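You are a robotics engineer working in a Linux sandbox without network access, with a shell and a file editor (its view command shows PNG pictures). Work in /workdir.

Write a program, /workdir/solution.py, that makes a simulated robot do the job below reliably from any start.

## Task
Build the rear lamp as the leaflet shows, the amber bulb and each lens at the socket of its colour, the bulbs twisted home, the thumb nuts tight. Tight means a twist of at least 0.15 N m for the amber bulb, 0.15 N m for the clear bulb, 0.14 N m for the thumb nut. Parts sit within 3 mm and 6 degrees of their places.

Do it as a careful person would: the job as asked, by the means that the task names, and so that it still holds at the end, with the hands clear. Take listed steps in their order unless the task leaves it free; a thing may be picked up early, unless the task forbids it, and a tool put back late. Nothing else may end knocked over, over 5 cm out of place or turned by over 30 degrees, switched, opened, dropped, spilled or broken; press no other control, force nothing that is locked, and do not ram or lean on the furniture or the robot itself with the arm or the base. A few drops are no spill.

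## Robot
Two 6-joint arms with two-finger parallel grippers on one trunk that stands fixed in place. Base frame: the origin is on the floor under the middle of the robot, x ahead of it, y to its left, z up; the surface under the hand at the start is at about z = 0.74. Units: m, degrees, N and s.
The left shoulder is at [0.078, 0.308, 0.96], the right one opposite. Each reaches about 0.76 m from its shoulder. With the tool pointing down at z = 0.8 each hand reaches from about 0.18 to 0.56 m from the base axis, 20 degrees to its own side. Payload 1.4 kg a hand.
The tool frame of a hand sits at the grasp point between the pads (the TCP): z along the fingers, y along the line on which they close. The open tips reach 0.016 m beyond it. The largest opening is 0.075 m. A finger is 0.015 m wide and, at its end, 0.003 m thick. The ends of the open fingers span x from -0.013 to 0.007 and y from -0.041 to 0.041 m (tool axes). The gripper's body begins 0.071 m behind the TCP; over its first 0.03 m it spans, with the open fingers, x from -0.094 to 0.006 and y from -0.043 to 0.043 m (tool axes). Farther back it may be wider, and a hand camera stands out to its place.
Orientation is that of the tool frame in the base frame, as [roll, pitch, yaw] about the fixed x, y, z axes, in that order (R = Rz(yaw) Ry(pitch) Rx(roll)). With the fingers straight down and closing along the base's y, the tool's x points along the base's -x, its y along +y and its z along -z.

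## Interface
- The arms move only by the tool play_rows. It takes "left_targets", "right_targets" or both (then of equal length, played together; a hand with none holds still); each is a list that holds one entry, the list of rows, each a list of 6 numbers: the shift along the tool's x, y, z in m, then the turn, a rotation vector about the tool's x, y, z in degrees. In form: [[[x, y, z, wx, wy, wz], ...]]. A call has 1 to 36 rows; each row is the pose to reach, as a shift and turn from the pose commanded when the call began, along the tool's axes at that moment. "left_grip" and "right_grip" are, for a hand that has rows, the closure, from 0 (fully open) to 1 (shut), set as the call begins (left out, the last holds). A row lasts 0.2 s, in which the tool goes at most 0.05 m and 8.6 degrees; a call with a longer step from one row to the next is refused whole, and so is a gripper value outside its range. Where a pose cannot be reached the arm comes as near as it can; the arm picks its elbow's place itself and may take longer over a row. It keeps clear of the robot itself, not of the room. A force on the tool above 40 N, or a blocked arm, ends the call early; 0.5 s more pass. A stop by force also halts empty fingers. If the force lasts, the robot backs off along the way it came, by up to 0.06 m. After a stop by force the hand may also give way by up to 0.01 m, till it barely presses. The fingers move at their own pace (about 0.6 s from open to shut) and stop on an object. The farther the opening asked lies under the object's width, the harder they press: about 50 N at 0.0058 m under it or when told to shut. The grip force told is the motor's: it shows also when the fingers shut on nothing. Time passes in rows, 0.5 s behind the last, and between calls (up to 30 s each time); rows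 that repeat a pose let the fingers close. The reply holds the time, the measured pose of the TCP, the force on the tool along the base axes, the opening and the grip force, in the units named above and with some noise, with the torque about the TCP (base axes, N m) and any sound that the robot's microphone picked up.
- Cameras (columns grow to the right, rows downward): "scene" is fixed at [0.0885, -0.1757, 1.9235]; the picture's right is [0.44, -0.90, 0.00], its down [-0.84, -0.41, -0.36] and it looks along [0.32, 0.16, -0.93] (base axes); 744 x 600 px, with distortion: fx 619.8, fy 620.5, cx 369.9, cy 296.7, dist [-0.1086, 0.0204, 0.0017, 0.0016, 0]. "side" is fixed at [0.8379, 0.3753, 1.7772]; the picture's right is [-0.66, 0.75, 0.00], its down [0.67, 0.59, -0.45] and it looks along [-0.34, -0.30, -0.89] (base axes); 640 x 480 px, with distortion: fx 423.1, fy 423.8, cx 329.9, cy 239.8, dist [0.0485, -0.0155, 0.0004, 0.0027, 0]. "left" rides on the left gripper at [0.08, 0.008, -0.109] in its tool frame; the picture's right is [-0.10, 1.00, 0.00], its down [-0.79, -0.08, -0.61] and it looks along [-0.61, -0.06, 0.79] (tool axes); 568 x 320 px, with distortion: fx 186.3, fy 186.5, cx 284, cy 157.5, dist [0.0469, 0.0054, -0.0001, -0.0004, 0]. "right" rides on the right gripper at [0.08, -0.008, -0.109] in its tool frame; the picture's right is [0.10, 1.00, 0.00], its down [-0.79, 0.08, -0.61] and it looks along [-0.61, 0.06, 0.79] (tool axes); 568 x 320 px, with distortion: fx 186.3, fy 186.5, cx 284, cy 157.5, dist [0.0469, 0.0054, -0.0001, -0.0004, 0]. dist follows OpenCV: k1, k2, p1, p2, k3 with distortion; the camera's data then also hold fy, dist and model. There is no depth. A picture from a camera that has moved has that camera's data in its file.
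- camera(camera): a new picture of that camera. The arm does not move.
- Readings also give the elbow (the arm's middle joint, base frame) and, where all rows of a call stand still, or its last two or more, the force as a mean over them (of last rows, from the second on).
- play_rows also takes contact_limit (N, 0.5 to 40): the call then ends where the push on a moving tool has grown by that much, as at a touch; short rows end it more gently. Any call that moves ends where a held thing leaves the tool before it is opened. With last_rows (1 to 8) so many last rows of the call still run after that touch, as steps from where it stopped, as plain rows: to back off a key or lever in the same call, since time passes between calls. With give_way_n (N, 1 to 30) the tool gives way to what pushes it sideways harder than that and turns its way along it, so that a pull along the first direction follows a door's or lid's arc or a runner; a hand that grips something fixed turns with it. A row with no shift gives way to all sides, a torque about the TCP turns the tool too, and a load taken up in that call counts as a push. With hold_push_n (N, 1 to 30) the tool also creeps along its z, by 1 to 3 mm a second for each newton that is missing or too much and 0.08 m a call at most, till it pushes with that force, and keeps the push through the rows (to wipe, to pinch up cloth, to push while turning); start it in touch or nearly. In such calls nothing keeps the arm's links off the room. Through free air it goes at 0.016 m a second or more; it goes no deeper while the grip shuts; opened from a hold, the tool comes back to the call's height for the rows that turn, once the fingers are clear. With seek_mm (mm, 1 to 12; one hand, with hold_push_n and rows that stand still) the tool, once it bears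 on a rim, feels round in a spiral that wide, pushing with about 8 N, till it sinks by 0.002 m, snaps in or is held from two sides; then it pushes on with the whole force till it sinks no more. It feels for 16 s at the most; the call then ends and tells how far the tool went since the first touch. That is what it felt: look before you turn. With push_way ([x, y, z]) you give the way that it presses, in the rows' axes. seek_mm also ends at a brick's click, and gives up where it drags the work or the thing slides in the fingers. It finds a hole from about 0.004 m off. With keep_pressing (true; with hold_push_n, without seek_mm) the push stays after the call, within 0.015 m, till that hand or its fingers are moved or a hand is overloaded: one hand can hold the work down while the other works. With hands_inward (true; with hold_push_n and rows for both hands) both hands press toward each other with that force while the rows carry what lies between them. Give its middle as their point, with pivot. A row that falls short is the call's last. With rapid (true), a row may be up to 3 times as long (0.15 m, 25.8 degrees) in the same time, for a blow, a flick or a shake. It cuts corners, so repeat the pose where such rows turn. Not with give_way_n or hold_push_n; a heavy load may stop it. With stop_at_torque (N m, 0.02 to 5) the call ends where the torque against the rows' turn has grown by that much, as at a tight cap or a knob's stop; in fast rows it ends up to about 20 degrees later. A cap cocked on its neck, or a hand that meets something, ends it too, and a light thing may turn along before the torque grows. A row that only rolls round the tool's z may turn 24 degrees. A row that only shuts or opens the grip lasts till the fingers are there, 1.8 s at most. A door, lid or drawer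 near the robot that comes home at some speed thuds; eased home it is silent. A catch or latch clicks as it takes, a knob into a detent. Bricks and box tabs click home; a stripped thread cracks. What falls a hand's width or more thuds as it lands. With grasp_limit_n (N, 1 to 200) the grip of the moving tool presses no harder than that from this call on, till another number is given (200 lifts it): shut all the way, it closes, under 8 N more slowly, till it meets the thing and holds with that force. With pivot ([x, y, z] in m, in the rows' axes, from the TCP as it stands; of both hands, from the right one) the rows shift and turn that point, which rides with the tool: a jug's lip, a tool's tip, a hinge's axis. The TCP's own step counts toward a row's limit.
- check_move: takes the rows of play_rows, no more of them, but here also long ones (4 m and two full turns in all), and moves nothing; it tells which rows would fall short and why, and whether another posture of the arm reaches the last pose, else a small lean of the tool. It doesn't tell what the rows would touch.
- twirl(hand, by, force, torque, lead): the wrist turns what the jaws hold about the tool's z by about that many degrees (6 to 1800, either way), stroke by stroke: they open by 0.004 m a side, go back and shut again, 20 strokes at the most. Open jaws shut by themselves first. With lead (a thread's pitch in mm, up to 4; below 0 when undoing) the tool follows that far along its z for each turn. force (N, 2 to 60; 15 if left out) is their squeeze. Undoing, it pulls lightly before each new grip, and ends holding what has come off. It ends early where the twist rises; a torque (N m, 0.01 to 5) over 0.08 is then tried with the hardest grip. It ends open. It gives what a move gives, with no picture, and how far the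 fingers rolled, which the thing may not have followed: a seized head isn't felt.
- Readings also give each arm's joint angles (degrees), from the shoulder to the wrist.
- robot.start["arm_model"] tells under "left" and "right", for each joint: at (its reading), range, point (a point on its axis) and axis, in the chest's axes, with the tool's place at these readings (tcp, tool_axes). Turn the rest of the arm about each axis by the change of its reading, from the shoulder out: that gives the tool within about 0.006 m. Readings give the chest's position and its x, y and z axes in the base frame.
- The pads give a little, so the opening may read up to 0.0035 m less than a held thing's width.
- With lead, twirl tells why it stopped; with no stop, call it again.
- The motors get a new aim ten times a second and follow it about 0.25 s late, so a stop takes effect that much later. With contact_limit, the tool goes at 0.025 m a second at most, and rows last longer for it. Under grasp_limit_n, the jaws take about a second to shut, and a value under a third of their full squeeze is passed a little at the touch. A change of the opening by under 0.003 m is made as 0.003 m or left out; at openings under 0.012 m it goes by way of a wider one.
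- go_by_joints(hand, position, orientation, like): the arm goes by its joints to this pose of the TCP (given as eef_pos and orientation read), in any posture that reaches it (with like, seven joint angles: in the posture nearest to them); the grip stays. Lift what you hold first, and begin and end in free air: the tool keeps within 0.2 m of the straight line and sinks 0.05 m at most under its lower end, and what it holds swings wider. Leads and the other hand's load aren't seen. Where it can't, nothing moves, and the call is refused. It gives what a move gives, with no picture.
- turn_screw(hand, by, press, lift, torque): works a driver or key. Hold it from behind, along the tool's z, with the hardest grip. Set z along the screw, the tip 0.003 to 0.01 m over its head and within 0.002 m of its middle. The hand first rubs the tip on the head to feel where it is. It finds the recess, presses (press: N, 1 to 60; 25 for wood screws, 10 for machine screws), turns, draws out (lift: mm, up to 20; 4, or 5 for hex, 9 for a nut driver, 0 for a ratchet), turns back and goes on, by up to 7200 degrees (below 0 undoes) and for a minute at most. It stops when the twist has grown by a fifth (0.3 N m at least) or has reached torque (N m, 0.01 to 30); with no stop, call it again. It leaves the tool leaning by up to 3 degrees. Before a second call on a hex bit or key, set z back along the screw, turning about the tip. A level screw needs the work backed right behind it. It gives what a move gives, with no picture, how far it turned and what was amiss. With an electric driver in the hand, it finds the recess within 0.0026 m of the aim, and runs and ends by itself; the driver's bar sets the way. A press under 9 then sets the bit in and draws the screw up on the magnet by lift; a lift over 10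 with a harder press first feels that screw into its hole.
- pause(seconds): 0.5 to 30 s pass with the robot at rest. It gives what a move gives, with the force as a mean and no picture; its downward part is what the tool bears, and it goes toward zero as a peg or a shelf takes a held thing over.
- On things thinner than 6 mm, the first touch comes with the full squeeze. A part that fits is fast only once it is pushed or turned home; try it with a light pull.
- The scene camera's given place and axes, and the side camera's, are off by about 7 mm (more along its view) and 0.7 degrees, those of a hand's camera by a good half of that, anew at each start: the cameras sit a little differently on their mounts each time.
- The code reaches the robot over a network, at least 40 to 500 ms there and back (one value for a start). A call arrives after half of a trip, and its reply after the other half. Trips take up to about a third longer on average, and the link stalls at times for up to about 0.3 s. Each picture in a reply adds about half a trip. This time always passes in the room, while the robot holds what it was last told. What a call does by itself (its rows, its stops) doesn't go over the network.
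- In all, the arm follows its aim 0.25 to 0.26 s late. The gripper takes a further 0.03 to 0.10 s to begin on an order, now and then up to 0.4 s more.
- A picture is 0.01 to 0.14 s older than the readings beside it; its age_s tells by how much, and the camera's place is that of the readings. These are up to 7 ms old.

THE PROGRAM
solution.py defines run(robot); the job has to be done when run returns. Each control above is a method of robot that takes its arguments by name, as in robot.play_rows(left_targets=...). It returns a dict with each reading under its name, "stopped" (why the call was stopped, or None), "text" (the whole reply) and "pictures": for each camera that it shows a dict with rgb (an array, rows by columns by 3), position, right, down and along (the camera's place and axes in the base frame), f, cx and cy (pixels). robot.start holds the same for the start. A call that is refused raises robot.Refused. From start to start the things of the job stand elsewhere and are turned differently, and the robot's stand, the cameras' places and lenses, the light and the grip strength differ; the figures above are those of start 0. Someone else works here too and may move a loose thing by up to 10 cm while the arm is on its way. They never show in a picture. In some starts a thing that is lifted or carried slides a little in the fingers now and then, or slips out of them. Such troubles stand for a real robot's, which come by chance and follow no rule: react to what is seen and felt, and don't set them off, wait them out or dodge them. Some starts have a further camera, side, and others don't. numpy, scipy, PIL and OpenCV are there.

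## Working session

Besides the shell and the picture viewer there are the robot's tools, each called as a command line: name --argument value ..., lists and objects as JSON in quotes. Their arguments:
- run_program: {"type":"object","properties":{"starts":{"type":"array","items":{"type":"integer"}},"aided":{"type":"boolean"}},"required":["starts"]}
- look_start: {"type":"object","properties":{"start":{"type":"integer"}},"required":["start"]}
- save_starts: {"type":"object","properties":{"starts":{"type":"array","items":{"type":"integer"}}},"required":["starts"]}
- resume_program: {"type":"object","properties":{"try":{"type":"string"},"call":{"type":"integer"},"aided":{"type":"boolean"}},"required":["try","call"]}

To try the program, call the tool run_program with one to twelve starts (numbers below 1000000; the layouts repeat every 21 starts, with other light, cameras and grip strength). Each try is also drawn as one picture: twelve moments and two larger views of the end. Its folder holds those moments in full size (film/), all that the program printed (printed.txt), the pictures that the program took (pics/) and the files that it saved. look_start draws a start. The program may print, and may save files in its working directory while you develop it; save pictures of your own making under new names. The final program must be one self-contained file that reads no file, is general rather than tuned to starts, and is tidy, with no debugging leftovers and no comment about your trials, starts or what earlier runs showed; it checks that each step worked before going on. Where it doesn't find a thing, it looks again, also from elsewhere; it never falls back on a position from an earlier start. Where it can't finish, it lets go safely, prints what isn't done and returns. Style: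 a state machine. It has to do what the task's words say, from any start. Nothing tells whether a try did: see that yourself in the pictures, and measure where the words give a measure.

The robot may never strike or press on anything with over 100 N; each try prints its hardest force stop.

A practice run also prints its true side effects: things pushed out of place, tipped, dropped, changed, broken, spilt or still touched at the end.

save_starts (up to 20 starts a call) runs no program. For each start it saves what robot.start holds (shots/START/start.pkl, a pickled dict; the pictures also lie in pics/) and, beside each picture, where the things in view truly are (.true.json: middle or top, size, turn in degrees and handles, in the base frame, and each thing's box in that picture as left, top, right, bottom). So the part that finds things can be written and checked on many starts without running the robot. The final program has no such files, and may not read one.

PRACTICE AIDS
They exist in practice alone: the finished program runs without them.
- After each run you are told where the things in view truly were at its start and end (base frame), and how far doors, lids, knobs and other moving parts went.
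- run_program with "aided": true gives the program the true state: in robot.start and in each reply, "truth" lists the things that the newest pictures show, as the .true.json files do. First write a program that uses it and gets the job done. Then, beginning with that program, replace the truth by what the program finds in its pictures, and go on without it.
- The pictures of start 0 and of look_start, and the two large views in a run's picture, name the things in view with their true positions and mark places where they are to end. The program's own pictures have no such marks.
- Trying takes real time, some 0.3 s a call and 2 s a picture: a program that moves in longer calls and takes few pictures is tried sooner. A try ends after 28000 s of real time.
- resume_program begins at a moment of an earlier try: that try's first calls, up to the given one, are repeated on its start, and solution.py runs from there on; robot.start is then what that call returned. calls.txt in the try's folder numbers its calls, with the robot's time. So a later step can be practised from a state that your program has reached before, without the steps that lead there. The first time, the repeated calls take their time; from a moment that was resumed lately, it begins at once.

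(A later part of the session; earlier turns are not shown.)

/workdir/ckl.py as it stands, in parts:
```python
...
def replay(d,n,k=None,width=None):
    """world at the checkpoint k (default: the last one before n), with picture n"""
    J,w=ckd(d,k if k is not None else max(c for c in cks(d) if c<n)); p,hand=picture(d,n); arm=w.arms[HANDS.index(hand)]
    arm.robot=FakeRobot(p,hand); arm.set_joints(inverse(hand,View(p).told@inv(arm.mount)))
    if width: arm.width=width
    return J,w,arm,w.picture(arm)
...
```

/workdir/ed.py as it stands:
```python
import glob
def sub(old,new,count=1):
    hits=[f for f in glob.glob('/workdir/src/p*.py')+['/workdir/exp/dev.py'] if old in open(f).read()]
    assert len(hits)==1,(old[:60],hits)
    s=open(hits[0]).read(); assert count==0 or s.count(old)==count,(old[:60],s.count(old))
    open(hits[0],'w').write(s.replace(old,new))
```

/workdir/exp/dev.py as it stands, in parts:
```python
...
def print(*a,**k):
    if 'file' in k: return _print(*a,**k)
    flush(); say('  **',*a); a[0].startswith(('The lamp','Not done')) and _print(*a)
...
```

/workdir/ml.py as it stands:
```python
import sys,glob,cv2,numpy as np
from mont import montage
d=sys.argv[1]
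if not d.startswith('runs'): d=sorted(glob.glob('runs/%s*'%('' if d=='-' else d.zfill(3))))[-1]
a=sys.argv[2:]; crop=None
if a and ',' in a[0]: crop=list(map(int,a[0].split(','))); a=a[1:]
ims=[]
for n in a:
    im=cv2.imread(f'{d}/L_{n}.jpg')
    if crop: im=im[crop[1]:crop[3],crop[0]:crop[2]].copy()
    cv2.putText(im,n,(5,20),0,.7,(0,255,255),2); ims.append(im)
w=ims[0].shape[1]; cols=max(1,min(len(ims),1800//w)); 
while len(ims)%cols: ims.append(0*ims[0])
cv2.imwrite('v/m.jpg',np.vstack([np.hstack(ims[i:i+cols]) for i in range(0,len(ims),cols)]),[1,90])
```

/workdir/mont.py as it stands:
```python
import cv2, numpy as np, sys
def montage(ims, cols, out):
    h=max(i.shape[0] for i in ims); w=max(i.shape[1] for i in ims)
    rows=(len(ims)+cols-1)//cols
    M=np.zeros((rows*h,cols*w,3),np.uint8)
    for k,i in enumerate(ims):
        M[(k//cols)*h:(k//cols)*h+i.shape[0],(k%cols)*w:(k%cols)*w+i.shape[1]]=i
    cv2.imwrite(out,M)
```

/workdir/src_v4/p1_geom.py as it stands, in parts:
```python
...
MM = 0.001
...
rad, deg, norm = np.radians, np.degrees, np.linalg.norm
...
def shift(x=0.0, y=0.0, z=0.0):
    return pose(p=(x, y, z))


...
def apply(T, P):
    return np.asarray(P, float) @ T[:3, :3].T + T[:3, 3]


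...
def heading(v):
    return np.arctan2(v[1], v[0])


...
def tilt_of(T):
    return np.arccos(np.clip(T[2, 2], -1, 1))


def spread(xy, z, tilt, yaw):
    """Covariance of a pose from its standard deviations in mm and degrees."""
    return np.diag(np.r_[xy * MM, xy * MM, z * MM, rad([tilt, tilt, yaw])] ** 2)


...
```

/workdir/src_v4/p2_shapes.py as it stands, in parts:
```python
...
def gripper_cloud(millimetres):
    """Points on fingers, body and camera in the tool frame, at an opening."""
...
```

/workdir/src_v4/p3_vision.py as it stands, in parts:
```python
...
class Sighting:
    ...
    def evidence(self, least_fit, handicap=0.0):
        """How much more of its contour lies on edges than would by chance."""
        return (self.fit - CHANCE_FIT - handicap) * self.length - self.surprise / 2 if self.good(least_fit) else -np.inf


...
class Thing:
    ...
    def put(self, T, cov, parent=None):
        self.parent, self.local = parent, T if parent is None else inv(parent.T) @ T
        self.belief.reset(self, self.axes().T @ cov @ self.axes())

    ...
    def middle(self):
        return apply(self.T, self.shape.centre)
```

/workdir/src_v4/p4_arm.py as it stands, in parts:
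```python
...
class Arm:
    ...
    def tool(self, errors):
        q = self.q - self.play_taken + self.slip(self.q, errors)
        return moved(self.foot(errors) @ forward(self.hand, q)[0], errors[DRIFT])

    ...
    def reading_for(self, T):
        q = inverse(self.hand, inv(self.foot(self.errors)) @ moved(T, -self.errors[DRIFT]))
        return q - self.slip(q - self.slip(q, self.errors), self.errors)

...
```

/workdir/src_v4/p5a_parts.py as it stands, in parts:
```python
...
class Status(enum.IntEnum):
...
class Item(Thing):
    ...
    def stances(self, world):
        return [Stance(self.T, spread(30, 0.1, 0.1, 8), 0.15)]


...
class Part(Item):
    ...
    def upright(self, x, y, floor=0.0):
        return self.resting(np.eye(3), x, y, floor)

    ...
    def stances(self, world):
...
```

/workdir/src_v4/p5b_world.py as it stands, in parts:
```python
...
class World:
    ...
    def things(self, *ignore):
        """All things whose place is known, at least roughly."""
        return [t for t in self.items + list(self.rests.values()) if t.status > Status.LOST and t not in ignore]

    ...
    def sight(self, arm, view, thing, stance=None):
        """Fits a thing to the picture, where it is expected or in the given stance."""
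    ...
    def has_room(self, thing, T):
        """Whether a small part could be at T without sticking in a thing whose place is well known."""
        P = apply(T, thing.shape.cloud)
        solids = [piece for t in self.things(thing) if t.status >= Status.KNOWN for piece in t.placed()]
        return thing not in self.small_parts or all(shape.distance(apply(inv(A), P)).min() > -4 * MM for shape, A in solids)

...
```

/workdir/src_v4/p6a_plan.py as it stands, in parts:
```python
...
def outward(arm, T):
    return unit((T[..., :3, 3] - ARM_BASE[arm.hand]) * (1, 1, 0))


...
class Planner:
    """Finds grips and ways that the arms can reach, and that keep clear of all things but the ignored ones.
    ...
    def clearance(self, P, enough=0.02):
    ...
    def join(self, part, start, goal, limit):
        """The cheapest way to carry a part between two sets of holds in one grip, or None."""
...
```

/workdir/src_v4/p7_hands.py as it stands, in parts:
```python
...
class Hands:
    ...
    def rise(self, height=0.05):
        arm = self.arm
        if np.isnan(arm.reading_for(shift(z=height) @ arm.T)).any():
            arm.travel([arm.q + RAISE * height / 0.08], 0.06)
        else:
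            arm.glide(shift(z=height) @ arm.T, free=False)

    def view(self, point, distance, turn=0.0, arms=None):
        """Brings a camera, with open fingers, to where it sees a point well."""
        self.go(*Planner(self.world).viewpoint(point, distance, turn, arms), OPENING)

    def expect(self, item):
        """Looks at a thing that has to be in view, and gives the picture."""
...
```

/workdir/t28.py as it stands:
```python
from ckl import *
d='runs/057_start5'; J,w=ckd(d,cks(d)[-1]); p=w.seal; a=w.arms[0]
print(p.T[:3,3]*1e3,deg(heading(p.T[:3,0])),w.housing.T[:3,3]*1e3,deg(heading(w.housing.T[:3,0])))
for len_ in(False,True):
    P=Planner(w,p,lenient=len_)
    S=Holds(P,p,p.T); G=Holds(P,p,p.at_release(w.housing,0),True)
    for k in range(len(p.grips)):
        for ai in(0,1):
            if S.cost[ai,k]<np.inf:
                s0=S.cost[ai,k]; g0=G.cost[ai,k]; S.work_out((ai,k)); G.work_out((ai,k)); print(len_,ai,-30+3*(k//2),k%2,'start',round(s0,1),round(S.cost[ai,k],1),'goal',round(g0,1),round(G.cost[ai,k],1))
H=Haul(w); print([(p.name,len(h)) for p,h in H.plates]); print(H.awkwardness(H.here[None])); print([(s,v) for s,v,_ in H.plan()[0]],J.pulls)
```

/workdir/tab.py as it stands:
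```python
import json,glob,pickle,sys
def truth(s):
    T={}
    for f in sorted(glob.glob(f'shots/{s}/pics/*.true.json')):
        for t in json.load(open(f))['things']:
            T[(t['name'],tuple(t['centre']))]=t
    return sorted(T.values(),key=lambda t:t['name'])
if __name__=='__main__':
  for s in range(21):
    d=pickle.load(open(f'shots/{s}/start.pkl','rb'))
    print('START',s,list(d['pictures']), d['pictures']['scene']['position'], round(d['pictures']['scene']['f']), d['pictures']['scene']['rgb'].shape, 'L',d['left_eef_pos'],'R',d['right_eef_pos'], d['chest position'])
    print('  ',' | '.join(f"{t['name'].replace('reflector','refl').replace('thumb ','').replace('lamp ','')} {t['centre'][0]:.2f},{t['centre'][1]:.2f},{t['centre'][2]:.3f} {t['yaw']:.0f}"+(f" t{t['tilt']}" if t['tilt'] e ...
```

```bash
cd /workdir && cat >> t28.py <<'EOF'
for pit in (51,54,57,60):
  g=p.grips[(pit+30)//3*2]
  for sp in p.spins:
    T=p.T@sp@g.tool
    if np.isnan(a.reading_for(T)).any(): continue
    for op in (36,27):
      c=gripper_cloud(op); e=c[:,2]>-.02; o=[]
      for t in w.things(p):
        P=Planner(w,*[u for u in w.things() if u is not t]); v=(P.clearance(apply(T,c[e]))*1e3,P.clearance(apply(T,c[~e]))*1e3)
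        if v[0]<6 or v[1]<8: o.append((t.name,np.round(v,1)))
      print(pit,op,apply(T,c)[:,2].min()*1e3-740,o)
r=w.rests[p]; print(r.T[:3,3]*1e3,deg(heading(r.T[:3,0])))
EOF
python3 t28.py | tail -10;  sed -n 36,46p runs/057_start5/log.txt; python3 ml.py runs/057_start5 60 70 77 403
```

```text
[] 2
51 36 10.700437312242343 [('rest of the seal', array([-3.2, 20. ]))]
51 27 10.703954072964052 [('rest of the seal', array([-3.7, 20. ]))]
54 36 10.698495051646432 [('reflector block', array([10.7,  6.4])), ('rest of the seal', array([-3.3, 14.4]))]
54 27 10.702011812368141 [('reflector block', array([10.7,  6.4])), ('rest of the seal', array([-3.9, 14.4]))]
57 36 5.767765853309925 [('leaflet', array([10.7,  5.8])), ('housing', array([10.7,  5.8])), ('bezel', array([10.7,  5.8])), ('reflector block', array([10.7, -2.2])), ('bulb block', array([10.7,  5.8])), ('red lens', array([10.7,  5.8])), ('amber lens', array([10.7,  5.8])), ('clear lens', array([10.7,  5.8])), ('reflector', array([10.7,  5.8])), ('reflector', array([10.7,  5.8])), ('reflector', array([10.7,  5.8])), ('thumb nut', array([10.7,  5.8])), ('thumb nut', array([10.7,  5.8])), ('amber bulb', array([10.7,  5.8])), ('clear bulb', array([10.7,  5.8])), ('clear bulb', array([10.7,  5.8])), ('rest of the seal', array([-3.5,  5.8])), ('rest of the bezel', array([10.7,  5.8]))]
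57 27 5.767765853309925 [('leaflet', array([10.7,  5.8])), ('housing', array([10.7,  5.8])), ('bezel', array([10.7,  5.8])), ('reflector block', array([10.7, -2.2])), ('bulb block', array([10.7,  5.8])), ('red lens', array([10.7,  5.8])), ('amber lens', array([10.7,  5.8])), ('clear lens', array([10.7,  5.8])), ('reflector', array([10.7,  5.8])), ('reflector', array([10.7,  5.8])), ('reflector', array([10.7,  5.8])), ('thumb nut', array([10.7,  5.8])), ('thumb nut', array([10.7,  5.8])), ('amber bulb', array([10.7,  5.8])), ('clear bulb', array([10.7,  5.8])), ('clear bulb', array([10.7,  5.8])), ('rest of the seal', array([-4. ,  5.8])), ('rest of the bezel', array([10.7,  5.8]))]
60 36 -2.8622080761206234 [('leaflet', array([10.7, -2.9])), ('housing', array([10.7, -2.9])), ('bezel', array([10.7, -2.9])), ('reflector block', array([10.7, -2.9])), ('bulb block', array([10.7, -2.9])), ('red lens', array([10.7, -2.9])), ('amber lens', array([10.7, -2.9])), ('clear lens', array([10.7, -2.9])), ('reflector', array([10.7, -2.9])), ('reflector', array([10.7, -2.9])), ('reflector', array([10.7, -2.9])), ('thumb nut', array([10.7, -2.9])), ('thumb nut', array([10.7, -2.9])), ('amber bulb', array([10.7, -2.9])), ('clear bulb', array([10.7, -2.9])), ('clear bulb', array([10.7, -2.9])), ('rest of the seal', array([-3.7, -2.9])), ('rest of the bezel', array([10.7, -2.9]))]
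60 27 -2.8622080761206234 [('leaflet', array([10.7, -2.9])), ('housing', array([10.7, -2.9])), ('bezel', array([10.7, -2.9])), ('reflector block', array([10.7, -2.9])), ('bulb block', array([10.7, -2.9])), ('red lens', array([10.7, -2.9])), ('amber lens', array([10.7, -2.9])), ('clear lens', array([10.7, -2.9])), ('reflector', array([10.7, -2.9])), ('reflector', array([10.7, -2.9])), ('reflector', array([10.7, -2.9])), ('thumb nut', array([10.7, -2.9])), ('thumb nut', array([10.7, -2.9])), ('amber bulb', array([10.7, -2.9])), ('clear bulb', array([10.7, -2.9])), ('clear bulb', array([10.7, -2.9])), ('rest of the seal', array([-4.2, -2.9])), ('rest of the bezel', array([10.7, -2.9]))]
[775.8 266.5 740. ] 64.02737539860935
INSPECT seal @57 t115
  L59 seal 0.95/441e[2,0,0]
HAUL reflector @59 t120
  L62 seal 0.85/616e[2,1,0]
INSPECT seal @66 t131
  L69 seal 0.94/437e[1,2,0]
HAUL reflector @69 t134
  L72 seal 0.91/580e[1,2,0]
INSPECT seal @76 t146
  L79 refl 0.63/204e[3,1,-1] | seal 0.94/440e[1,2,0]
HAUL reflector @79 t149[ WARN:0@0.008] global loadsave.cpp:275 findDecoder imread_('runs/057_start5/L_60.jpg'): can't open/read file: check file path/integrity
[ WARN:0@0.008] global loadsave.cpp:275 findDecoder imread_('runs/057_start5/L_70.jpg'): can't open/read file: check file path/integrity
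[ WARN:0@0.008] global loadsave.cpp:275 findDecoder imread_('runs/057_start5/L_77.jpg'): can't open/read file: check file path/integrity
Traceback (most recent call last):
  File "/workdir/ml.py", line 12, in <module>
    w=ims[0].shape[1]; cols=max(1,min(len(ims),1800//w));
      ^^^^^^^^^^^^
AttributeError: 'NoneType' object has no attribute 'shape'
```

```bash
cd /workdir && cat > e_1.py <<'EOF'
from ed import sub
sub('''        plate.status, back = Status.SPOTTED, -outward(arm, tool(*way))
''','''        plate.status, back = Status.SPOTTED, plate.T[:3, 1] * -np.sign(plate.T[:3, 1] @ outward(arm, plate.T))
''')
sub('''        plate.put(shift(*back * 20 * MM) @ plate.T, spread(10, 0.3, 0.2, 6))
        self.rise()
''','''        plate.put(shift(*back * 20 * MM) @ plate.T, spread(10, 0.3, 0.2, 6))
        self.rise()
        self.view(plate.middle(), 0.14, arms=[arm])
        self.expect(plate)
        self.world.rests[plate].lay_under(plate)
''')
sub('''        self.put(shift(z=-plate.raised) @ plate.T, spread(0.1, 0.1, 0.01, 0.01))
        self.status = Status.KNOWN
''','''        self.status = Status.KNOWN
        self.lay_under(plate)

    def lay_under(self, plate):
        self.put(shift(z=-plate.raised) @ plate.T, spread(0.1, 0.1, 0.01, 0.01))
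''')
EOF
python3 e_1.py; grep -n "^[A-Z]\|pull\|\*\*" runs/057_start12/log.txt | sed -n 14,30p | cut -c1-160 | paste -sd' '; awk '/^FETCH/{n++} n>=3' runs/057_start12/log.txt | head -75 | cut -c1-180
```

```text
34:INSPECT seal @55 t120 36:HAUL reflector @57 t125 46:HAUL reflector @74 t161 48:INSPECT bezel @83 t177 50:HAUL reflector @88 t182 60:HAUL reflector @104 t208 61:  pull -0.138 [ -51.8 -193.2] 64:INSPECT housing @117 t234 66:HAUL reflector @120 t237 67:  pull 0.138 [-183.8  183.8] 70:INSPECT housing @134 t263 72:HAUL reflector @137 t266 73:FETCH reflector @137 t266 80:FIT reflector @151 t295 86:CHECK reflector @163 t322 90:FETCH reflector @168 t327 97:FIT reflector @178 t345
FETCH reflector @195 t374
  pick reflector [699.   15.2 755.9] left cost 8.4 lean 55 pitch 55 -> [562. -58. 740.]
  L200 refl 0.47~0.47/306e[-2,-4,0]
  L202 refl 0.43>0.51/197e[-10,0,0]
FETCH reflector @203 t392
  pick reflector [691.1  19.2 756.1] left cost 7.8 lean 55 pitch 55 -> [572. -58. 740.]
  L205 refl 0.22>0.53/270e[0,-4,0]
FETCH reflector @206 t399
  pick reflector [700.9  15.  756.3] left cost 8.6 lean 55 pitch 55 -> [562. -58. 740.]
  L210 refl 0.43~0.45/293e[-1,-4,0]
  L212 refl 0.52>0.57/231e[-9,1,0]
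FETCH reflector @213 t414
  pick reflector [692.5  20.  756.2] left cost 7.8 lean 55 pitch 55 -> [572. -58. 740.]
  L217 refl? 0.19>0.47/268e[-9,1,0]
  ** fetch: the reflector is not where it was
RECOVER reflector @217 t418
INSPECT reflector @219 t425
  L221 housing 0.72/153e[1,-4,0] | refl 0.49>0.58/199e[-1,-4,0]
FETCH reflector @221 t428
  pick reflector [700.2  15.4 755.9] left cost 10.1 lean 55 pitch 55 -> [572. -58. 740.]
  L226 refl 0.48~0.41/302e[-1,-3,0]
  L228 refl 0.42>0.52/204e[-7,3,0]
FETCH reflector @229 t448
  pick reflector [693.6  21.8 756.2] left cost 9.0 lean 55 pitch 55 -> [572. -58. 740.]
  L231 refl? 0.19>0.44/263e[-7,3,0]
  ** fetch: the reflector is not where it was
RECOVER reflector @231 t450
INSPECT reflector @233 t457
  L235 seal 0.95/391e[-1,-4,0] | refl 0.37>0.51/201e[-1,-4,0]
FETCH reflector @235 t460
  pick reflector [699.6  15.4 755.9] left cost 10.9 lean 55 pitch 55 -> [572. -58. 740.]
  L240 refl 0.42~0.43/287e[-1,-3,0]
  L242 refl 0.47>0.58/245e[-10,-2,0]
FETCH reflector @243 t481
  pick reflector [691.1  17.1 756.1] left cost 9.9 lean 55 pitch 55 -> [572. -58. 740.]
  L245 refl? 0.19>0.46/265e[-10,-2,0]
  ** fetch: the reflector is not where it was
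RECOVER reflector @245 t483
INSPECT reflector @247 t490
  L251 refl 0.39>0.49/194e[-1,-2,0]
FETCH reflector @251 t494
  pick reflector [699.9  16.7 756.1] left cost 12.3 lean 55 pitch 55 -> [572. -58. 740.]
  L256 refl 0.47>0.50/304e[-2,-2,0]
  L258 refl 0.44>0.56/205e[-8,3,0]
FETCH reflector @259 t512
  pick reflector [692.5  21.9 756.1] left cost 11.2 lean 55 pitch 55 -> [572. -58. 740.]
  L261 refl? 0.17>0.40/265e[-8,3,0]
  ** fetch: the reflector is not where it was
RECOVER reflector @261 t514
INSPECT reflector @263 t521
  L265 housing? 0.64/160e[1,-4,0] | refl 0.48>0.59/198e[0,-4,0]
FETCH reflector @265 t524
  pick reflector [700.7  15.4 756. ] left cost 13.5 lean 55 pitch 55 -> [572. -58. 740.]
  L270 refl 0.46~0.47/297e[0,-3,0]
  L272 refl 0.46>0.51/207e[-8,1,0]
FETCH reflector @273 t544
  pick reflector [692.6  20.3 756.1] left cost 12.1 lean 55 pitch 55 -> [572. -58. 740.]
  L275 refl? 0.19>0.40/254e[-8,1,0]
  ** fetch: the reflector is not where it was
RECOVER reflector @275 t546
INSPECT reflector @277 t552
  L279 seal 0.96/384e[-1,-4,0] | refl 0.41>0.56/200e[-1,-3,0]
FETCH reflector @279 t554
  pick reflector [700.2  16.  756. ] right cost 13.8 lean 60 pitch 60 -> [ 582. -178.  740.]
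  L284 seal 0.81/300e[0,-4,0] | refl 0.50~0.50/299e[-1,-3,0]
  L286 seal? 0.50/270e[0,-4,0] | refl 0.42>0.55/206e[-8,-8,0]
FETCH reflector @287 t584
  pick reflector [692.9  11.4 756.1] right cost 13.1 lean 60 pitch 60 -> [ 582. -178.  740.]
  L291 seal 0.73/282e[0,-4,0] | refl 0.38>0.51/261e[0,-3,0]
FETCH reflector @292 t594
  pick reflector [701.1  16.2 756.4] right cost 13.7 lean 60 pitch 60 -> [ 582. -178.  740.]
  L294 seal 0.83/302e[0,-4,0] | refl 0.45~0.46/312e[-1,-3,0]
  L296 seal? 0.58/278e[0,-4,0] | refl 0.43>0.50/218e[-8,-8,0]
FETCH reflector @297 t607
  pick reflector [692.7  11.1 756.2] right cost 13.1 lean 60 pitch 60 -> [ 582. -138.  740.]
```

```bash
cd /workdir && python3 ml.py runs/057_start12 340,0,860,330 200 202 205 210 221 286
```

```text
(no output)
```

View /workdir/v/m.jpg

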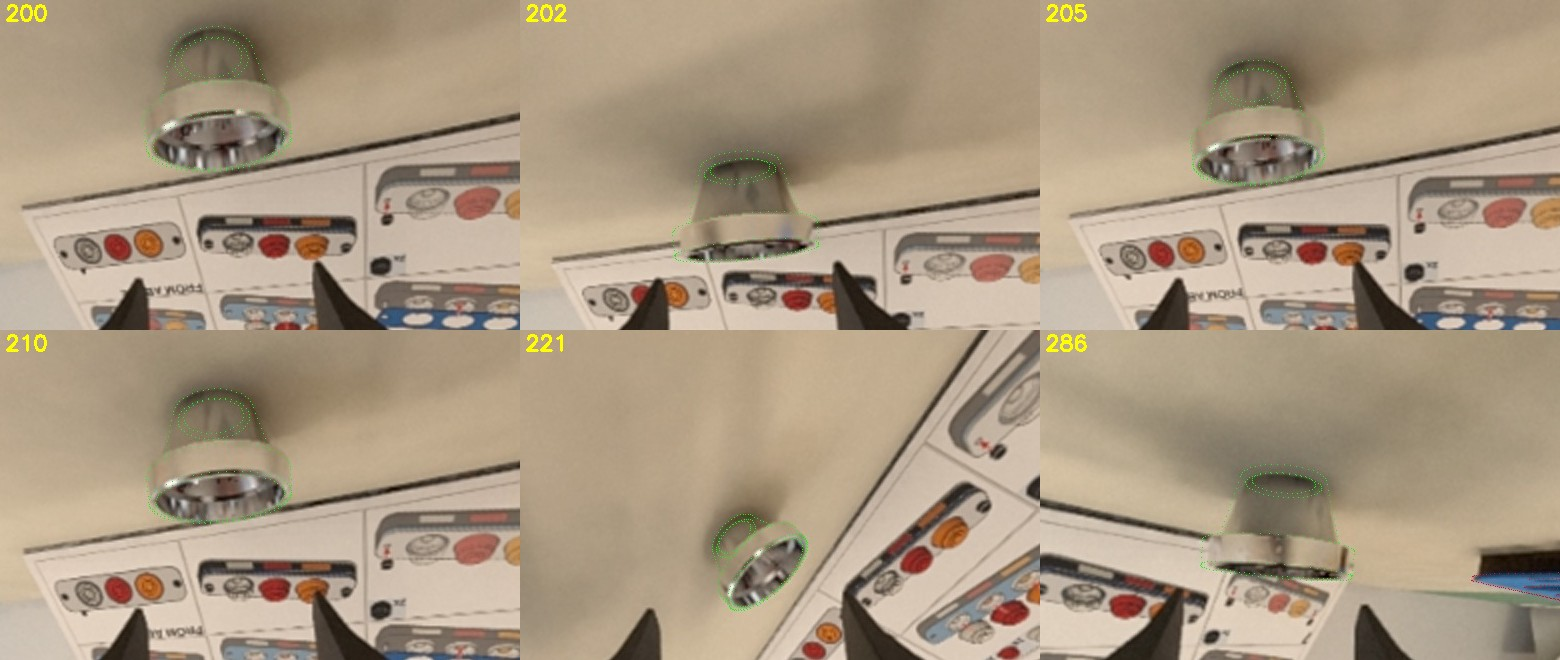

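```bash
cd /workdir && cat > e_1.py <<'EOF'
from ed import sub
sub('''        return E[E[:, 2] >= self.seen_from]
''','''        if self.bore is not None and eye[2] > 0:
            # What lies down in the bore shows only through its mouth.
            top, mouth = self.bore[:, -1]
            depth = top - E[:, 2:3]
            through = E[:, :2] + (eye[:2] - E[:, :2]) * depth / np.maximum(eye[2] - E[:, 2:3], MM)
            E = E[(depth[:, 0] < 2 * MM) | (norm(through, axis=1) < mouth)]
        return E[E[:, 2] >= self.seen_from]
''')
EOF
python3 e_1.py; cat > t29.py <<'EOF'
from ckl import *
import sys
d=sys.argv[1]; ims=[]
for n in map(int,sys.argv[2:]):
    J,w,arm,view=replay(d,n)
    p=min(w.reflectors,key=lambda r:norm(r.middle()-arm.T[:3,3])); T0=p.T; o=[]; 
    s=w.sight(arm,view,p); o.append(f'{s.fit:.2f}/{s.length:.0f} {(s.T-T0)[:3,3]*1e3}')
    for st in p.stances(w):
        s2=w.sight(arm,view,p,st); o.append(f'{s2.fit:.2f}/{s2.length:.0f} {(s2.T-T0)[:3,3]*1e3}')
        if len(o)>2: break
    print(n,T0[:3,3]*1e3,*o,sep=' | ')
EOF
python3 t29.py runs/057_start12 200 202 210 212 228 286; python3 t29.py runs/053_start9 197 208 228; cat b7.py | head -40
```

```text
200 | [699.   15.2 739.9] | 0.58/219 [ 0.1  0.6 -0.2] | 0.58/220 [-0.2  0.8  0. ] | 0.27/206 [ -3.1 -12.4  15.5]
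202 | [699.   15.2 739.9] | 0.67/115 [ 0.2  0.8 -0.7] | 0.65/115 [-0.1  1.  -0.6] | 0.27/169 [-1.2 -5.3 16.5]
210 | [700.9  15.  740.3] | 0.54/209 [-1.1  0.7 -0.7] | 0.55/211 [-1.9  1.1 -0.6] | 0.27/202 [-7.4 -2.5 12.6]
212 | [700.9  15.  740.3] | 0.75/149 [-0.4  0.8 -2.2] | 0.77/150 [-9.6  5.4 -0.3] | 0.28/167 [ 14.7 -10.9  11.7]
228 | [700.2  15.4 739.9] | 0.72/119 [-0.   1.3 -1.2] | 0.73/120 [-0.7  1.8 -1.1] | 0.22/197 [-7.  -4.  15.7]
286 | [700.2  16.  740. ] | 0.71/121 [-0.1  0.  -0.5] | 0.71/121 [-0.4 -0.1 -0.4] | 0.24/226 [-10.9  -9.3  10.5]
197 | [728.  127.3 740. ] | 0.57/224 [-0.5  1.2  0.2] | 0.57/225 [-0.5  1.3  0.3] | 0.27/239 [-17.2   7.5  13. ]
208 | [729.4 126.7 740.1] | 0.49/226 [-0.4  0.9 -1.2] | 0.59/232 [-2.7  3.  -0.8] | 0.36/215 [-25.5   9.6  11.2]
228 | [726.  128.9 739.8] | 0.52/196 [ 0.5  0.2 -0.4] | 0.52/196 [ 0.3  0.3 -0.5] | 0.31/178 [ -1.8 -14.1  14.2]
from ckl import *
S=pickle.load(open('b5.pkl','rb')); R=Reflector(Belief()); I=np.eye(4)
def L(rings): return Lathe(BOWL,bore=[(11.5,0),(19,23),(23.5,32)],rings=rings)
P=[(L([(24.4,31.3,ANY,True),(27,31.3,SHINY,False),(11.5,1,DARK,True),(13,2,DARK,False)]),I),(REFLECTOR_WALL,I)]
D=[]
for s in S:
    v=View(s['pic']); v.T=s['T']; v.blind=s['blind']; x,y,_=s['mid']
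    up=max((locate(v,P,st.T,s['cov']+st.cov,s['others']) for st in [R.stance(R.upright(x,y,f),spread(5,.3,.2,.1),0) for f in s['floors']]),key=lambda g:g.fit)
    if up.fit>.55: D.append((v,up.T,s['others']))
names='DARK BRIGHT BLUE WARM SHINY ANY GREY'.split()
def ev(shape):
    o=[]
    for v,T,oth in D:
        c=Contour(v,[(shape,I)],T,oth)
        if len(c.at)<5: continue
        m,f=c.match(v,2.); side=np.sign((c.points-T[:3,3])[:,:2]@(v.T[:2,3]-T[:2,3]))
        h=f&(np.abs(m)<c.tolerance); mm=m*norm(c.points-v.T[:3,3],axis=1)/186*1e3
        o.append([c.weight[h].sum()/c.weight.sum(),c.weight.sum()]+[h[side==k].mean() if (side==k).any() else np.nan for k in(1,-1)]+[np.median(mm[f&(side==k)]) if (f&(side==k)).any() else np.nan for k in(1,-1)])
    o=np.array(o); return 'hit %.2f (p10 %.2f) len %.0f near %.2f far %.2f miss near %.2f far %.2f'%(o[:,0].mean(),np.percentile(o[:,0],10),*np.nanmean(o[:,1:],0))
for r,z,inw,tones in[(27,31.3,False,(SHINY,ANY,GREY,BLUE,DARK)),(26.5,31.3,False,(SHINY,GREY)),(24.4,31.3,True,(BRIGHT,ANY,DARK)),(25,31.3,True,(BRIGHT,ANY)),(23.5,31.3,True,(ANY,)),(11.5,1,True,(DARK,)),(11,1,True,(DARK,)),(12,1,True,(DARK,)),(13,2,False,(DARK,)),(13.7,2,False,(DARK,)),(22,24,True,(DARK,ANY)),(23,24,True,(DARK,)),(21,24,True,(DARK,))]:
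    for t in tones: print(r,z,names[t],ev(Lathe(BOWL,bore=[(11.5,0),(15,1),(23,23),(23.5,32)],rings=[(r,z,t,inw)])))
for t in(ANY,BRIGHT,SHINY): print('wall',names[t],ev(Lathe(BOWL,t)))
```

```bash
cd /workdir && cat > e_1.py <<'EOF'
from ed import sub
sub('''        merit = best.evidence(thing.least_fit - 0.1 * at_rest)
''','''        merit = 1.25 * best.evidence(thing.least_fit - 0.1) if at_rest else best.evidence(thing.least_fit)
''')
EOF
python3 e_1.py; awk '/^SURVEY/{n++} n>=1' runs/057_start15/log.txt | grep -v "^  L.*housing 0.*nut\|settled\|shut\|unsure\|astray\|seated" | cut -c1-200 | head -110
```

```text
SURVEY  @28 t59
  survey scene [ 336. -510.  682.] leaflet  | housing e[2,-5,0] | seal e[3,-1,0] | bezel e[2,-2,0] | reflector block  | bulb block  | red lens e[1,5,0] | amber lens e[2,13,0] | clear lens e[2,-6,0] | 
  survey side [ 336. -510.  682.] leaflet  | housing e[2,-5,0] | seal e[3,-1,0] | bezel e[2,-2,0] | reflector block  | bulb block  | red lens e[1,5,0] | amber lens e[2,13,0] | clear lens e[2,-6,0] | r
  survey left [ 336. -510.  682.] leaflet  | housing e[2,-5,0] | seal e[3,-1,0] | bezel e[2,-2,0] | reflector block e[0,-3,-3] | bulb block e[1,1,0] | red lens e[1,5,0] | amber lens e[2,13,0] | clear 
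INSPECT housing @34 t65
  L36 housing 0.95/245e[2,-5,0]
INSPECT reflector @36 t69
  L38 refl? 0.43>0.45/202e[4,-2,0]
  L40 refl? 0.47~0.46/212e[4,-2,0]
  L42 refl? 0.48~0.46/213e[4,-2,0]
SURVEY reflector @42 t85
  survey scene [ 336. -510.  682.] leaflet  | seal e[3,-1,0] | bezel e[2,-2,0] | reflector block  | bulb block  | red lens e[1,5,0] | amber lens e[2,12,0] | clear lens e[2,-7,0] | reflector e[3,-4,-4]
INSPECT clear bulb @44 t94
  L47 clear bulb 0.67>0.71/76e[1,-1,0]t82/82 | amber bulb 0.83>0.84/54e[2,0,0] | clear bulb 0.58~0.58/96e[1,-1,0]t82/82
INSPECT reflector @47 t99
  L49 refl? 0.21>0.55/85e[-59,3,-4]t62/0
  L51 refl? 0.17>0.34/171e[-59,3,-4]t62/0
  L53 refl? 0.23>0.60/88e[-59,3,-4]t62/0
SURVEY reflector @53 t120
  survey scene [ 336. -508.  684.] leaflet  | seal e[2,0,0] | bezel e[2,-1,0] | reflector block  | bulb block  | red lens e[0,6,0] | amber lens e[0,14,0] | clear lens e[1,-5,0] | reflector e[3,-2,-4]t
  survey side [ 336. -508.  684.] leaflet  | seal e[2,0,0] | bezel e[2,-1,0] | reflector block  | bulb block  | red lens e[0,6,0] | amber lens e[0,14,0] | clear lens e[1,-5,0] | reflector e[3,-2,-4]t6
INSPECT reflector @56 t127
  L59 refl? 0.35>0.52/226e[-4,-2,-4]t62/0
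  L61 refl? 0.29>0.55/205e[-4,-2,-4]t62/0
  L63 housing 0.82/197e[1,-3,0] | refl 0.31>0.60/230e[-2,-2,1]t62/61 | refl? 0.23>0.42/265e[3,-3,-4]t62/0 | refl? 0.20>0.44/110e[-9,-34,-4]t62/0
INSPECT reflector @63 t143
  L65 refl? 0.59/423e[-2,-2,1]t62/61 | refl? 0.31>0.50/172e[-9,-34,-4]t62/0
  L67 refl? 0.23>0.53/81e[-9,-34,-4]t62/0 | refl? 0.26>0.54/86e[3,-3,-4]t62/0
  L69 refl? 0.51/245e[-2,-2,1]t62/61 | refl? 0.26>0.51/196e[-9,-34,-4]t62/0 | refl? 0.29>0.44/210e[3,-3,-4]t62/0
SURVEY reflector @69 t170
  survey scene [ 336. -508.  684.] leaflet  | seal e[2,0,0] | bezel e[1,0,0] | reflector block  | bulb block  | red lens e[0,7,0] | amber lens e[0,15,0] | clear lens e[0,-4,0] | reflector e[3,-3,-4]t6
  survey side [ 336. -508.  684.] leaflet  | seal e[2,0,0] | bezel e[1,0,0] | reflector block  | bulb block  | red lens e[0,7,0] | amber lens e[0,15,0] | clear lens e[0,-4,0] | reflector e[3,-3,-4]t62
  survey left [ 336. -508.  684.] leaflet  | seal e[2,0,0] | bezel e[1,0,0] | reflector block e[0,-1,-3] | bulb block e[1,2,0] | red lens e[0,7,0] | amber lens e[0,15,0] | clear lens e[0,-4,0] | refle
  survey left [ 336. -508.  684.] leaflet  | seal e[2,0,0] | bezel e[1,0,0] | reflector block e[0,-1,-3] | bulb block e[1,2,0] | red lens e[0,7,0] | amber lens e[0,15,0] | clear lens e[0,-4,0] | refle
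  L81 housing 0.89/212e[1,-3,0]
  survey left [ 336. -508.  684.] leaflet  | seal e[2,0,0] | bezel e[1,0,0] | reflector block e[0,-1,-3] | bulb block e[1,2,0] | red lens e[0,7,0] | amber lens e[0,15,0] | clear lens e[0,-4,0] | refle
  L84 housing 0.91/141e[1,-3,0]
  survey left [ 336. -508.  684.] leaflet  | seal e[0,0,0] | bezel e[1,0,0] | reflector block e[0,-1,-3] | bulb block e[0,2,0] | red lens e[0,7,0] | amber lens e[0,15,0] | clear lens e[1,-4,0] | refle
  L89 housing 0.88/161e[0,-3,0]
  survey right [ 336. -508.  684.] leaflet  | seal e[0,-1,0] | bezel e[1,0,0] | reflector block  | bulb block  | red lens e[-1,7,0] | amber lens e[0,15,0] | clear lens e[0,-4,0] | reflector e[2,-3,-4]
  L92 housing 0.88/216e[1,-3,0]
  survey right [ 336. -508.  684.] leaflet e[-92,-9,-132] | seal e[0,-1,0] | bezel e[1,-1,0] | reflector block  | bulb block  | red lens e[-1,7,0] | amber lens e[0,15,0] | clear lens e[0,-4,0] | refle
  survey right [ 336. -508.  684.] leaflet  | seal e[0,-1,0] | bezel e[1,-1,0] | reflector block  | bulb block  | red lens e[-1,7,0] | amber lens e[0,15,0] | clear lens e[0,-4,0] | reflector e[3,-3,-4
  survey right [ 336. -508.  684.] leaflet  | seal e[0,-1,0] | bezel e[1,-1,0] | reflector block  | bulb block  | red lens e[-1,7,0] | amber lens e[0,15,0] | clear lens e[0,-4,0] | reflector e[3,-3,-4
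INSPECT amber lens @99 t213
  L101 amber lens 0.85>0.86/135e[2,1,0]
INSPECT clear lens @101 t215
  L103 amber lens 0.80/161e[2,0,0] | clear lens 0.79~0.79/123e[1,1,0] | red lens 0.84~0.84/167e[2,0,0]
INSPECT bezel @103 t217
  L105 bezel 0.86~0.88/390e[1,1,0]
INSPECT thumb nut @105 t219
INSPECT thumb nut @107 t222
INSPECT seal @109 t224
  L113 seal 0.96/484e[-1,0,0]
INSPECT reflector @113 t236
  L115 seal 0.91/353e[0,0,0] | refl 0.65/227e[-2,1,2]t62/61 | refl? 0.23>0.41/215e[1,-1,-4]t62/0
  L117 seal 1.00/255e[0,0,0] | refl? 0.26>0.41/109e[1,-1,-4]t62/0
  L119 seal 0.96/130e[0,0,0] | refl? 0.52/273e[-2,1,2]t62/61 | refl? 0.28>0.41/231e[1,-1,-4]t62/0
SURVEY reflector @119 t249
  survey scene [ 334. -508.  686.] leaflet  | reflector block  | bulb block  | reflector e[3,2,0] | reflector LOST
  survey side [ 334. -508.  686.] leaflet  | reflector block  | bulb block  | reflector e[3,2,0] | reflector e[-11,-30,-4]t62/0
INSPECT reflector @122 t256
  L125 seal 0.91/368e[0,0,0] | refl? 0.62/414e[-2,1,2]t62/61 | refl? 0.31>0.46/189e[-11,-30,-4]t62/0
  L127 seal 0.96/305e[1,0,0] | refl? 0.20>0.50/104e[-11,-30,-4]t62/0
  L129 seal 0.97/153e[0,0,0] | refl? 0.53/244e[-1,1,2]t62/61 | refl? 0.23>0.48/218e[-11,-30,-4]t62/0
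SURVEY reflector @129 t274
  survey scene [ 334. -508.  686.] leaflet  | reflector block  | bulb block  | reflector e[3,2,0] | reflector LOST
  survey side [ 334. -508.  686.] leaflet  | reflector block  | bulb block  | reflector e[3,2,0] | reflector LOST
  survey left [ 334. -508.  686.] leaflet  | reflector block e[-1,0,-3] | bulb block e[-1,3,0] | reflector e[3,2,0] | reflector e[-62,0,-4]t62/0
INSPECT reflector @136 t288
  L138 seal 0.93/167e[1,0,0] | refl? 0.49/180e[-1,1,2]t62/61 | refl? 0.21>0.54/84e[-62,0,-4]t62/0
  L140 seal 0.94/385e[1,0,0] | refl? 0.43/171e[-1,1,2]t62/61 | refl? 0.15>0.37/135e[-62,0,-4]t62/0
  L142 housing 0.79/140e[0,0,0] | seal 0.78/164e[1,0,0] | refl? 0.49/171e[-1,1,2]t62/61 | refl? 0.22>0.55/84e[-62,0,-4]t62/0
SURVEY reflector @142 t303
  survey scene [ 334. -508.  686.] leaflet  | reflector block  | bulb block  | reflector e[3,2,0] | reflector LOST
  survey side [ 334. -508.  686.] leaflet  | reflector block  | bulb block  | reflector e[3,2,0] | reflector LOST
  survey left [ 334. -508.  686.] leaflet  | reflector block e[-1,0,-3] | bulb block e[-1,3,0] | reflector e[3,2,0] | reflector LOST
  L151 seal 0.98/509e[1,0,0]
  survey left [ 334. -508.  686.] leaflet  | reflector block e[-1,0,-3] | bulb block e[-1,3,0] | reflector e[3,2,0] | reflector LOST
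  L154 housing 0.90/216e[0,0,0]
  survey left [ 334. -508.  686.] leaflet  | reflector block e[-1,0,-3] | bulb block e[-1,3,0] | reflector e[3,2,0] | reflector LOST
  L157 housing 0.90/141e[0,0,0] | seal 0.97/430e[1,1,0]
  survey left [ 334. -508.  686.] leaflet  | reflector block e[-1,0,-3] | bulb block e[-1,3,0] | reflector e[3,2,0] | reflector LOST
  survey right [ 334. -508.  686.] leaflet  | reflector block  | bulb block  | reflector e[3,2,0] | reflector LOST
  L165 housing 0.88/218e[0,0,0] | bezel 0.74/325e[0,0,0]
  survey right [ 334. -508.  686.] leaflet e[-92,-9,-132] | reflector block  | bulb block  | reflector e[3,2,0] | reflector LOST
  survey right [ 334. -508.  686.] leaflet  | reflector block  | bulb block  | reflector e[3,2,0] | reflector LOST
  L171 bezel 0.74/228e[0,0,0] | clear lens 0.85/102e[1,1,0]
  survey right [ 334. -508.  686.] leaflet  | reflector block  | bulb block  | reflector e[3,2,0] | reflector LOST
INSPECT reflector @172 t346
  L178 bezel 0.75/164e[0,0,-1] | refl? 0.43>0.44/201e[3,2,0]
  L180 bezel 0.84/125e[0,0,-1] | seal 0.81/285e[1,1,0] | refl? 0.42~0.41/212e[3,2,0]
  L182 bezel 0.84/65e[0,0,-1] | refl 0.52~0.50/210e[3,-3,0]
HAUL reflector @182 t372
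  pull 0.138 [-95.3 -55. ]
  L187 bezel 0.76/189e[0,0,-1] | housing 0.88/387e[0,0,0]
INSPECT housing @195 t405
  L199 housing 0.91/283e[1,0,0]
HAUL reflector @199 t417
FETCH reflector @199 t417
  pick reflector [485.3 442.7 762. ] left cost 2.3 lean 42 pitch 20 -> [415.4 144.7 751.1]
  L202 seal 0.82/255e[1,1,0] | refl 0.54~0.57/319e[0,1,1]t62/61
  L204 seal 0.72/195e[1,1,0] | refl 0.61~0.60/301e[-1,1,1]t62/61
  L210 refl 0.60~0.60/255e[-1,2,3]t62/59
FIT reflector @210 t438
  L213 housing 0.82/204e[1,0,0] | refl 0.61/264e[2,1,2]t3/2
  L215 housing 0.87/222e[1,0,0] | refl 0.56>0.69/261e[2,1,-3]t2/4
  release reflector off [-0.5  2.   0.2] tilt 0.5 F [0.5 0.1 2.6]
CHECK reflector @225 t472
  L228 seal 0.95/263e[1,1,0] | housing 0.92/296e[1,1,0] | refl? 0.60>0.80/203e[0,0,0]
```

```bash
cd /workdir && python3 ml.py runs/057_start15 300,40,900,440 59 61 63 65 115 117 119 125 202
```

```text
(no output)
```

View /workdir/v/m.jpg

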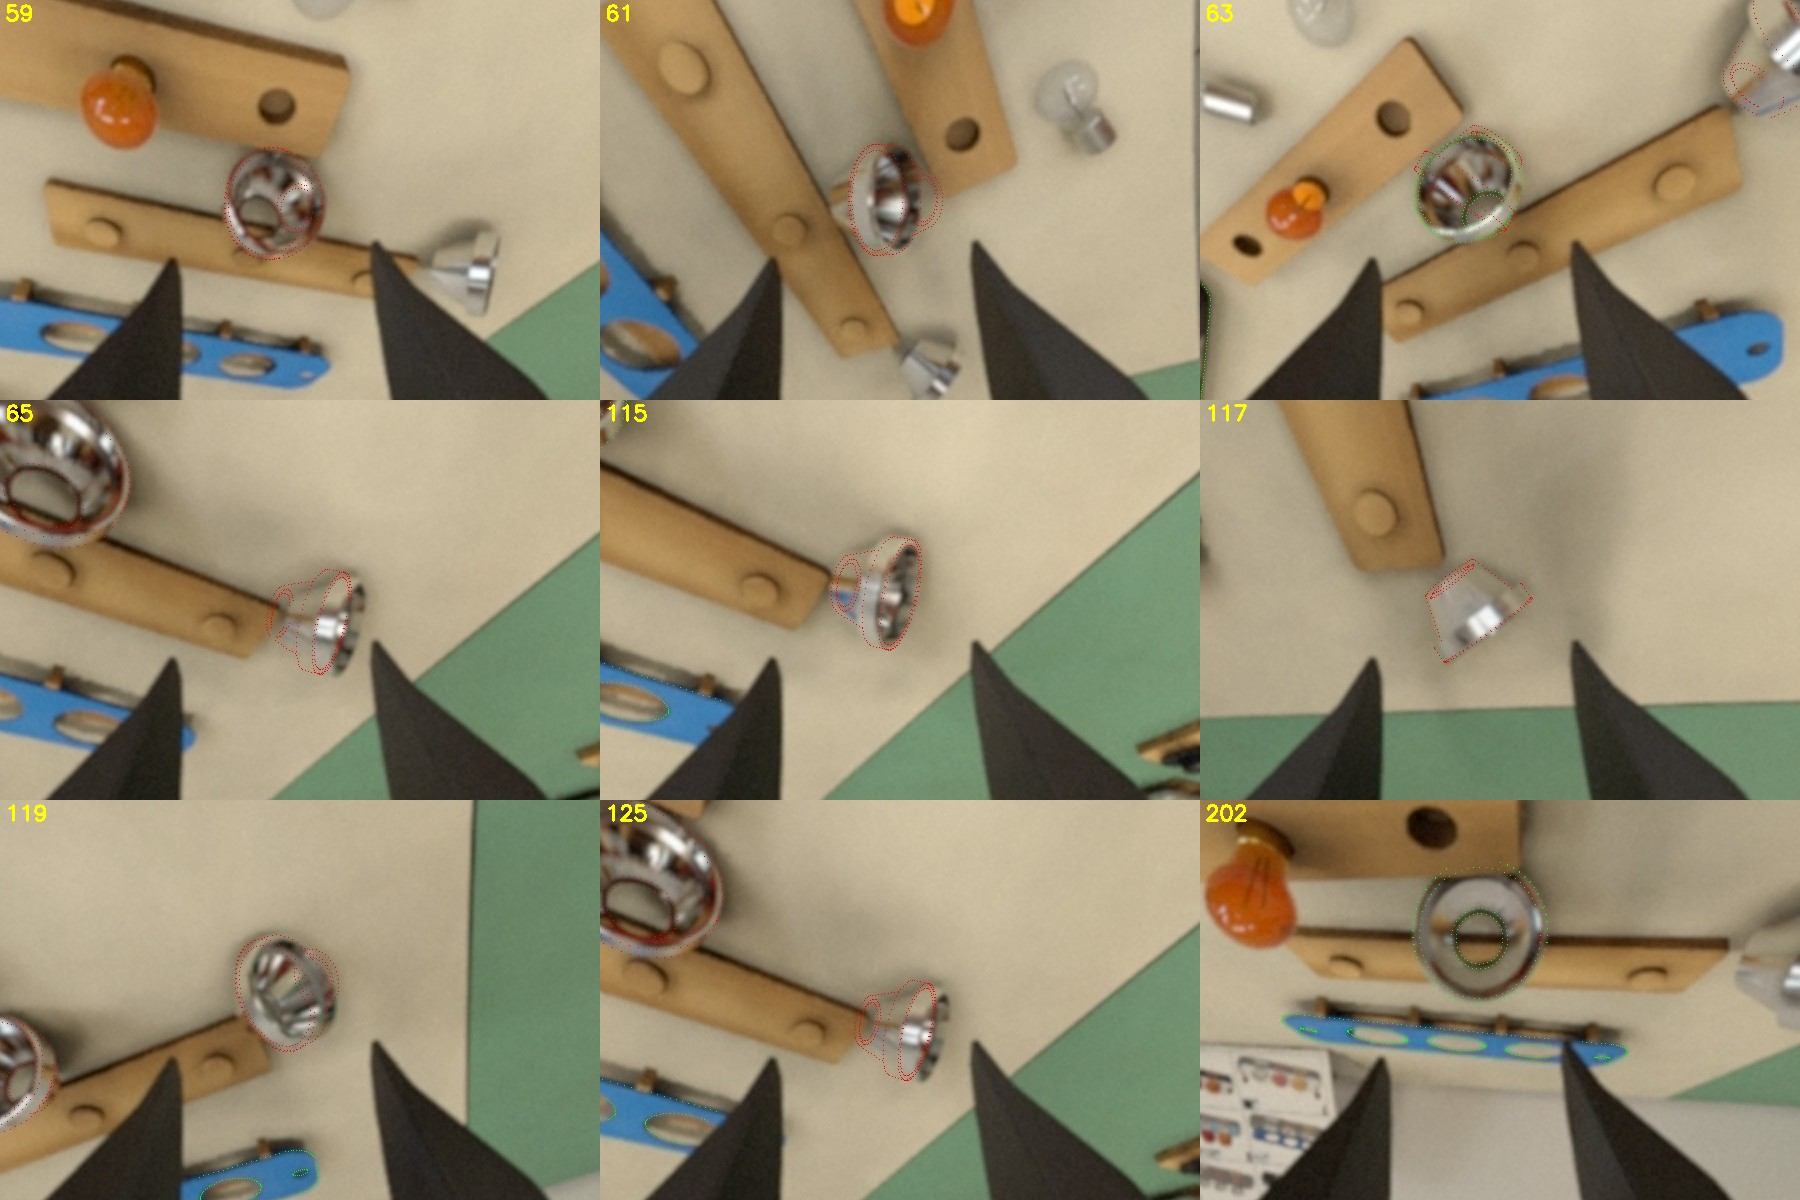

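```bash
cd /workdir && python3 - <<'EOF'
import tab
for s in range(21):
    print(s,[(u['name'].replace(' bowl',''),round(u.get('tilt',0))) for u in tab.truth(s) if u.get('tilt',0)>5 and not('bulb' in u['name'] and 78<u['tilt']<86)],end=' ')
EOF
cat > t30.py <<'EOF'
from ckl import *
import sys
d='runs/057_start15'
tr=[np.array([.513,.578,.760]),np.array([.486,.442,.760]),np.array([.661,.042,.756])]
for n,k in [(38,2),(40,2),(42,2),(59,1),(61,1),(63,1),(65,0),(67,0),(69,0),(115,0),(117,0),(119,0),(125,0),(127,0),(129,0),(178,2),(180,2)]:
    J,w,arm,view=replay(d,n)
    p=J.item
    for r in w.reflectors:
        if r is not p and norm(r.middle()-tr[k])<.03: r.status=Status.LOST
    p.put(p.upright(*(tr[k][:2]+(.003,-.004))),p.doubt); o=[]
    for st in p.stances(w):
        s=w.sight(arm,view,p,st); o.append((s.evidence(0,st.handicap),s.fit,s.length,deg(tilt_of(s.T)),(apply(s.T,p.shape.centre)-tr[k])*1e3,w.has_room(p,s.T)))
    o.sort(key=lambda e:-e[0]); print(n,k,' | '.join(f'ev{e[0]:.0f} {e[1]:.2f}/{e[2]:.0f} t{e[3]:.0f} {np.round(e[4]).astype(int)}{"" if e[5] else "X"}' for e in o[:3]))
EOF
echo; python3 t30.py
```

```text
0 [] 1 [('clear bulb', 77)] 2 [] 3 [] 4 [] 5 [] 6 [] 7 [] 8 [] 9 [] 10 [] 11 [('reflector', 18)] 12 [] 13 [('amber bulb', 75)] 14 [] 15 [('reflector', 62), ('reflector', 62)] 16 [] 17 [] 18 [] 19 [] 20 [] 
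38 2 ev38 0.64/149 t1 [-1 -5  2] | ev-15 0.34/90 t63 [-2 -2  6] | ev-23 0.35/130 t63 [ 28 -13   7]
40 2 ev25 0.55/157 t1 [ 2 -5  3] | ev-12 0.41/61 t69 [30  5  5] | ev-16 0.28/67 t63 [ 2 -5  5]
42 2 ev27 0.56/157 t1 [-1 -4  3] | ev-22 0.38/145 t63 [ -9 -21   9] | ev-22 0.35/145 t61 [  3 -14   5]
59 1 ev14 0.46/193 t0 [ 3  4 -6] | ev-4 0.49/256 t60 [ 3 -2  0] | ev-5 0.43/204 t8 [ 4  5 -8]
61 1 ev27 0.68/168 t62 [-15   7   0] | ev23 0.66/168 t63 [-15   6   0] | ev18 0.61/169 t63 [ 6 -3  1]
63 1 ev30 0.64/222 t61 [-3 -1  2] | ev29 0.64/221 t61 [-3 -1  2] | ev-3 0.38/266 t0 [-10   1  -4]
65 0 ev8 0.58/146 t62 [ -1 -12   0] | ev-2 0.49/62 t63 [-2  0  1] | ev-2 0.49/64 t63 [-4 -3  1]
67 0 ev13 0.72/60 t64 [ 1 -1  0] | ev7 0.67/50 t62 [ 0 -1  1] | ev-2 0.48/138 t27 [  0  -7 -13]
69 0 ev11 0.56/226 t56 [ 2 -4  1] | ev9 0.56/188 t64 [ 0 10  0] | ev9 0.56/189 t64 [-1 10  1]
115 0 ev7 0.56/167 t62 [ 0 -9  1] | ev1 0.51/159 t64 [-1  0  1] | ev-8 0.45/92 t55 [-1  0  1]
117 0 ev-4 0.49/128 t58 [ 3 -2  1] | ev-8 0.47/92 t61 [-4 -1  2] | ev-9 0.45/69 t65 [ 5 -1  1]
119 0 ev-5 0.49/198 t57 [-1 10  1] | ev-5 0.45/67 t65 [ 7 -3  0] | ev-6 0.40/60 t62 [ 0 -6  0]
125 0 ev11 0.58/147 t60 [ 1 -5  1] | ev-1 0.50/60 t60 [ 1 -8  1] | ev-2 0.50/61 t64 [-4 -3  1]
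127 0 ev11 0.72/54 t64 [0 2 0] | ev0 0.53/106 t56 [ 1 -2  1] | ev-0 0.60/61 t69 [2 0 0]
129 0 ev12 0.59/181 t63 [-2 14  0] | ev9 0.56/181 t64 [-2 14  0] | ev3 0.52/182 t61 [-1 -8  1]
178 2 ev34 0.61/153 t0 [-3  3  0] | ev-18 0.26/66 t56 [ 2 -6  5] | ev-27 0.32/135 t66 [20 -4  6]
180 2 ev25 0.54/159 t0 [0 2 1] | ev-21 0.22/62 t67 [21  8  5] | ev-23 0.19/61 t60 [24 10  6]
```

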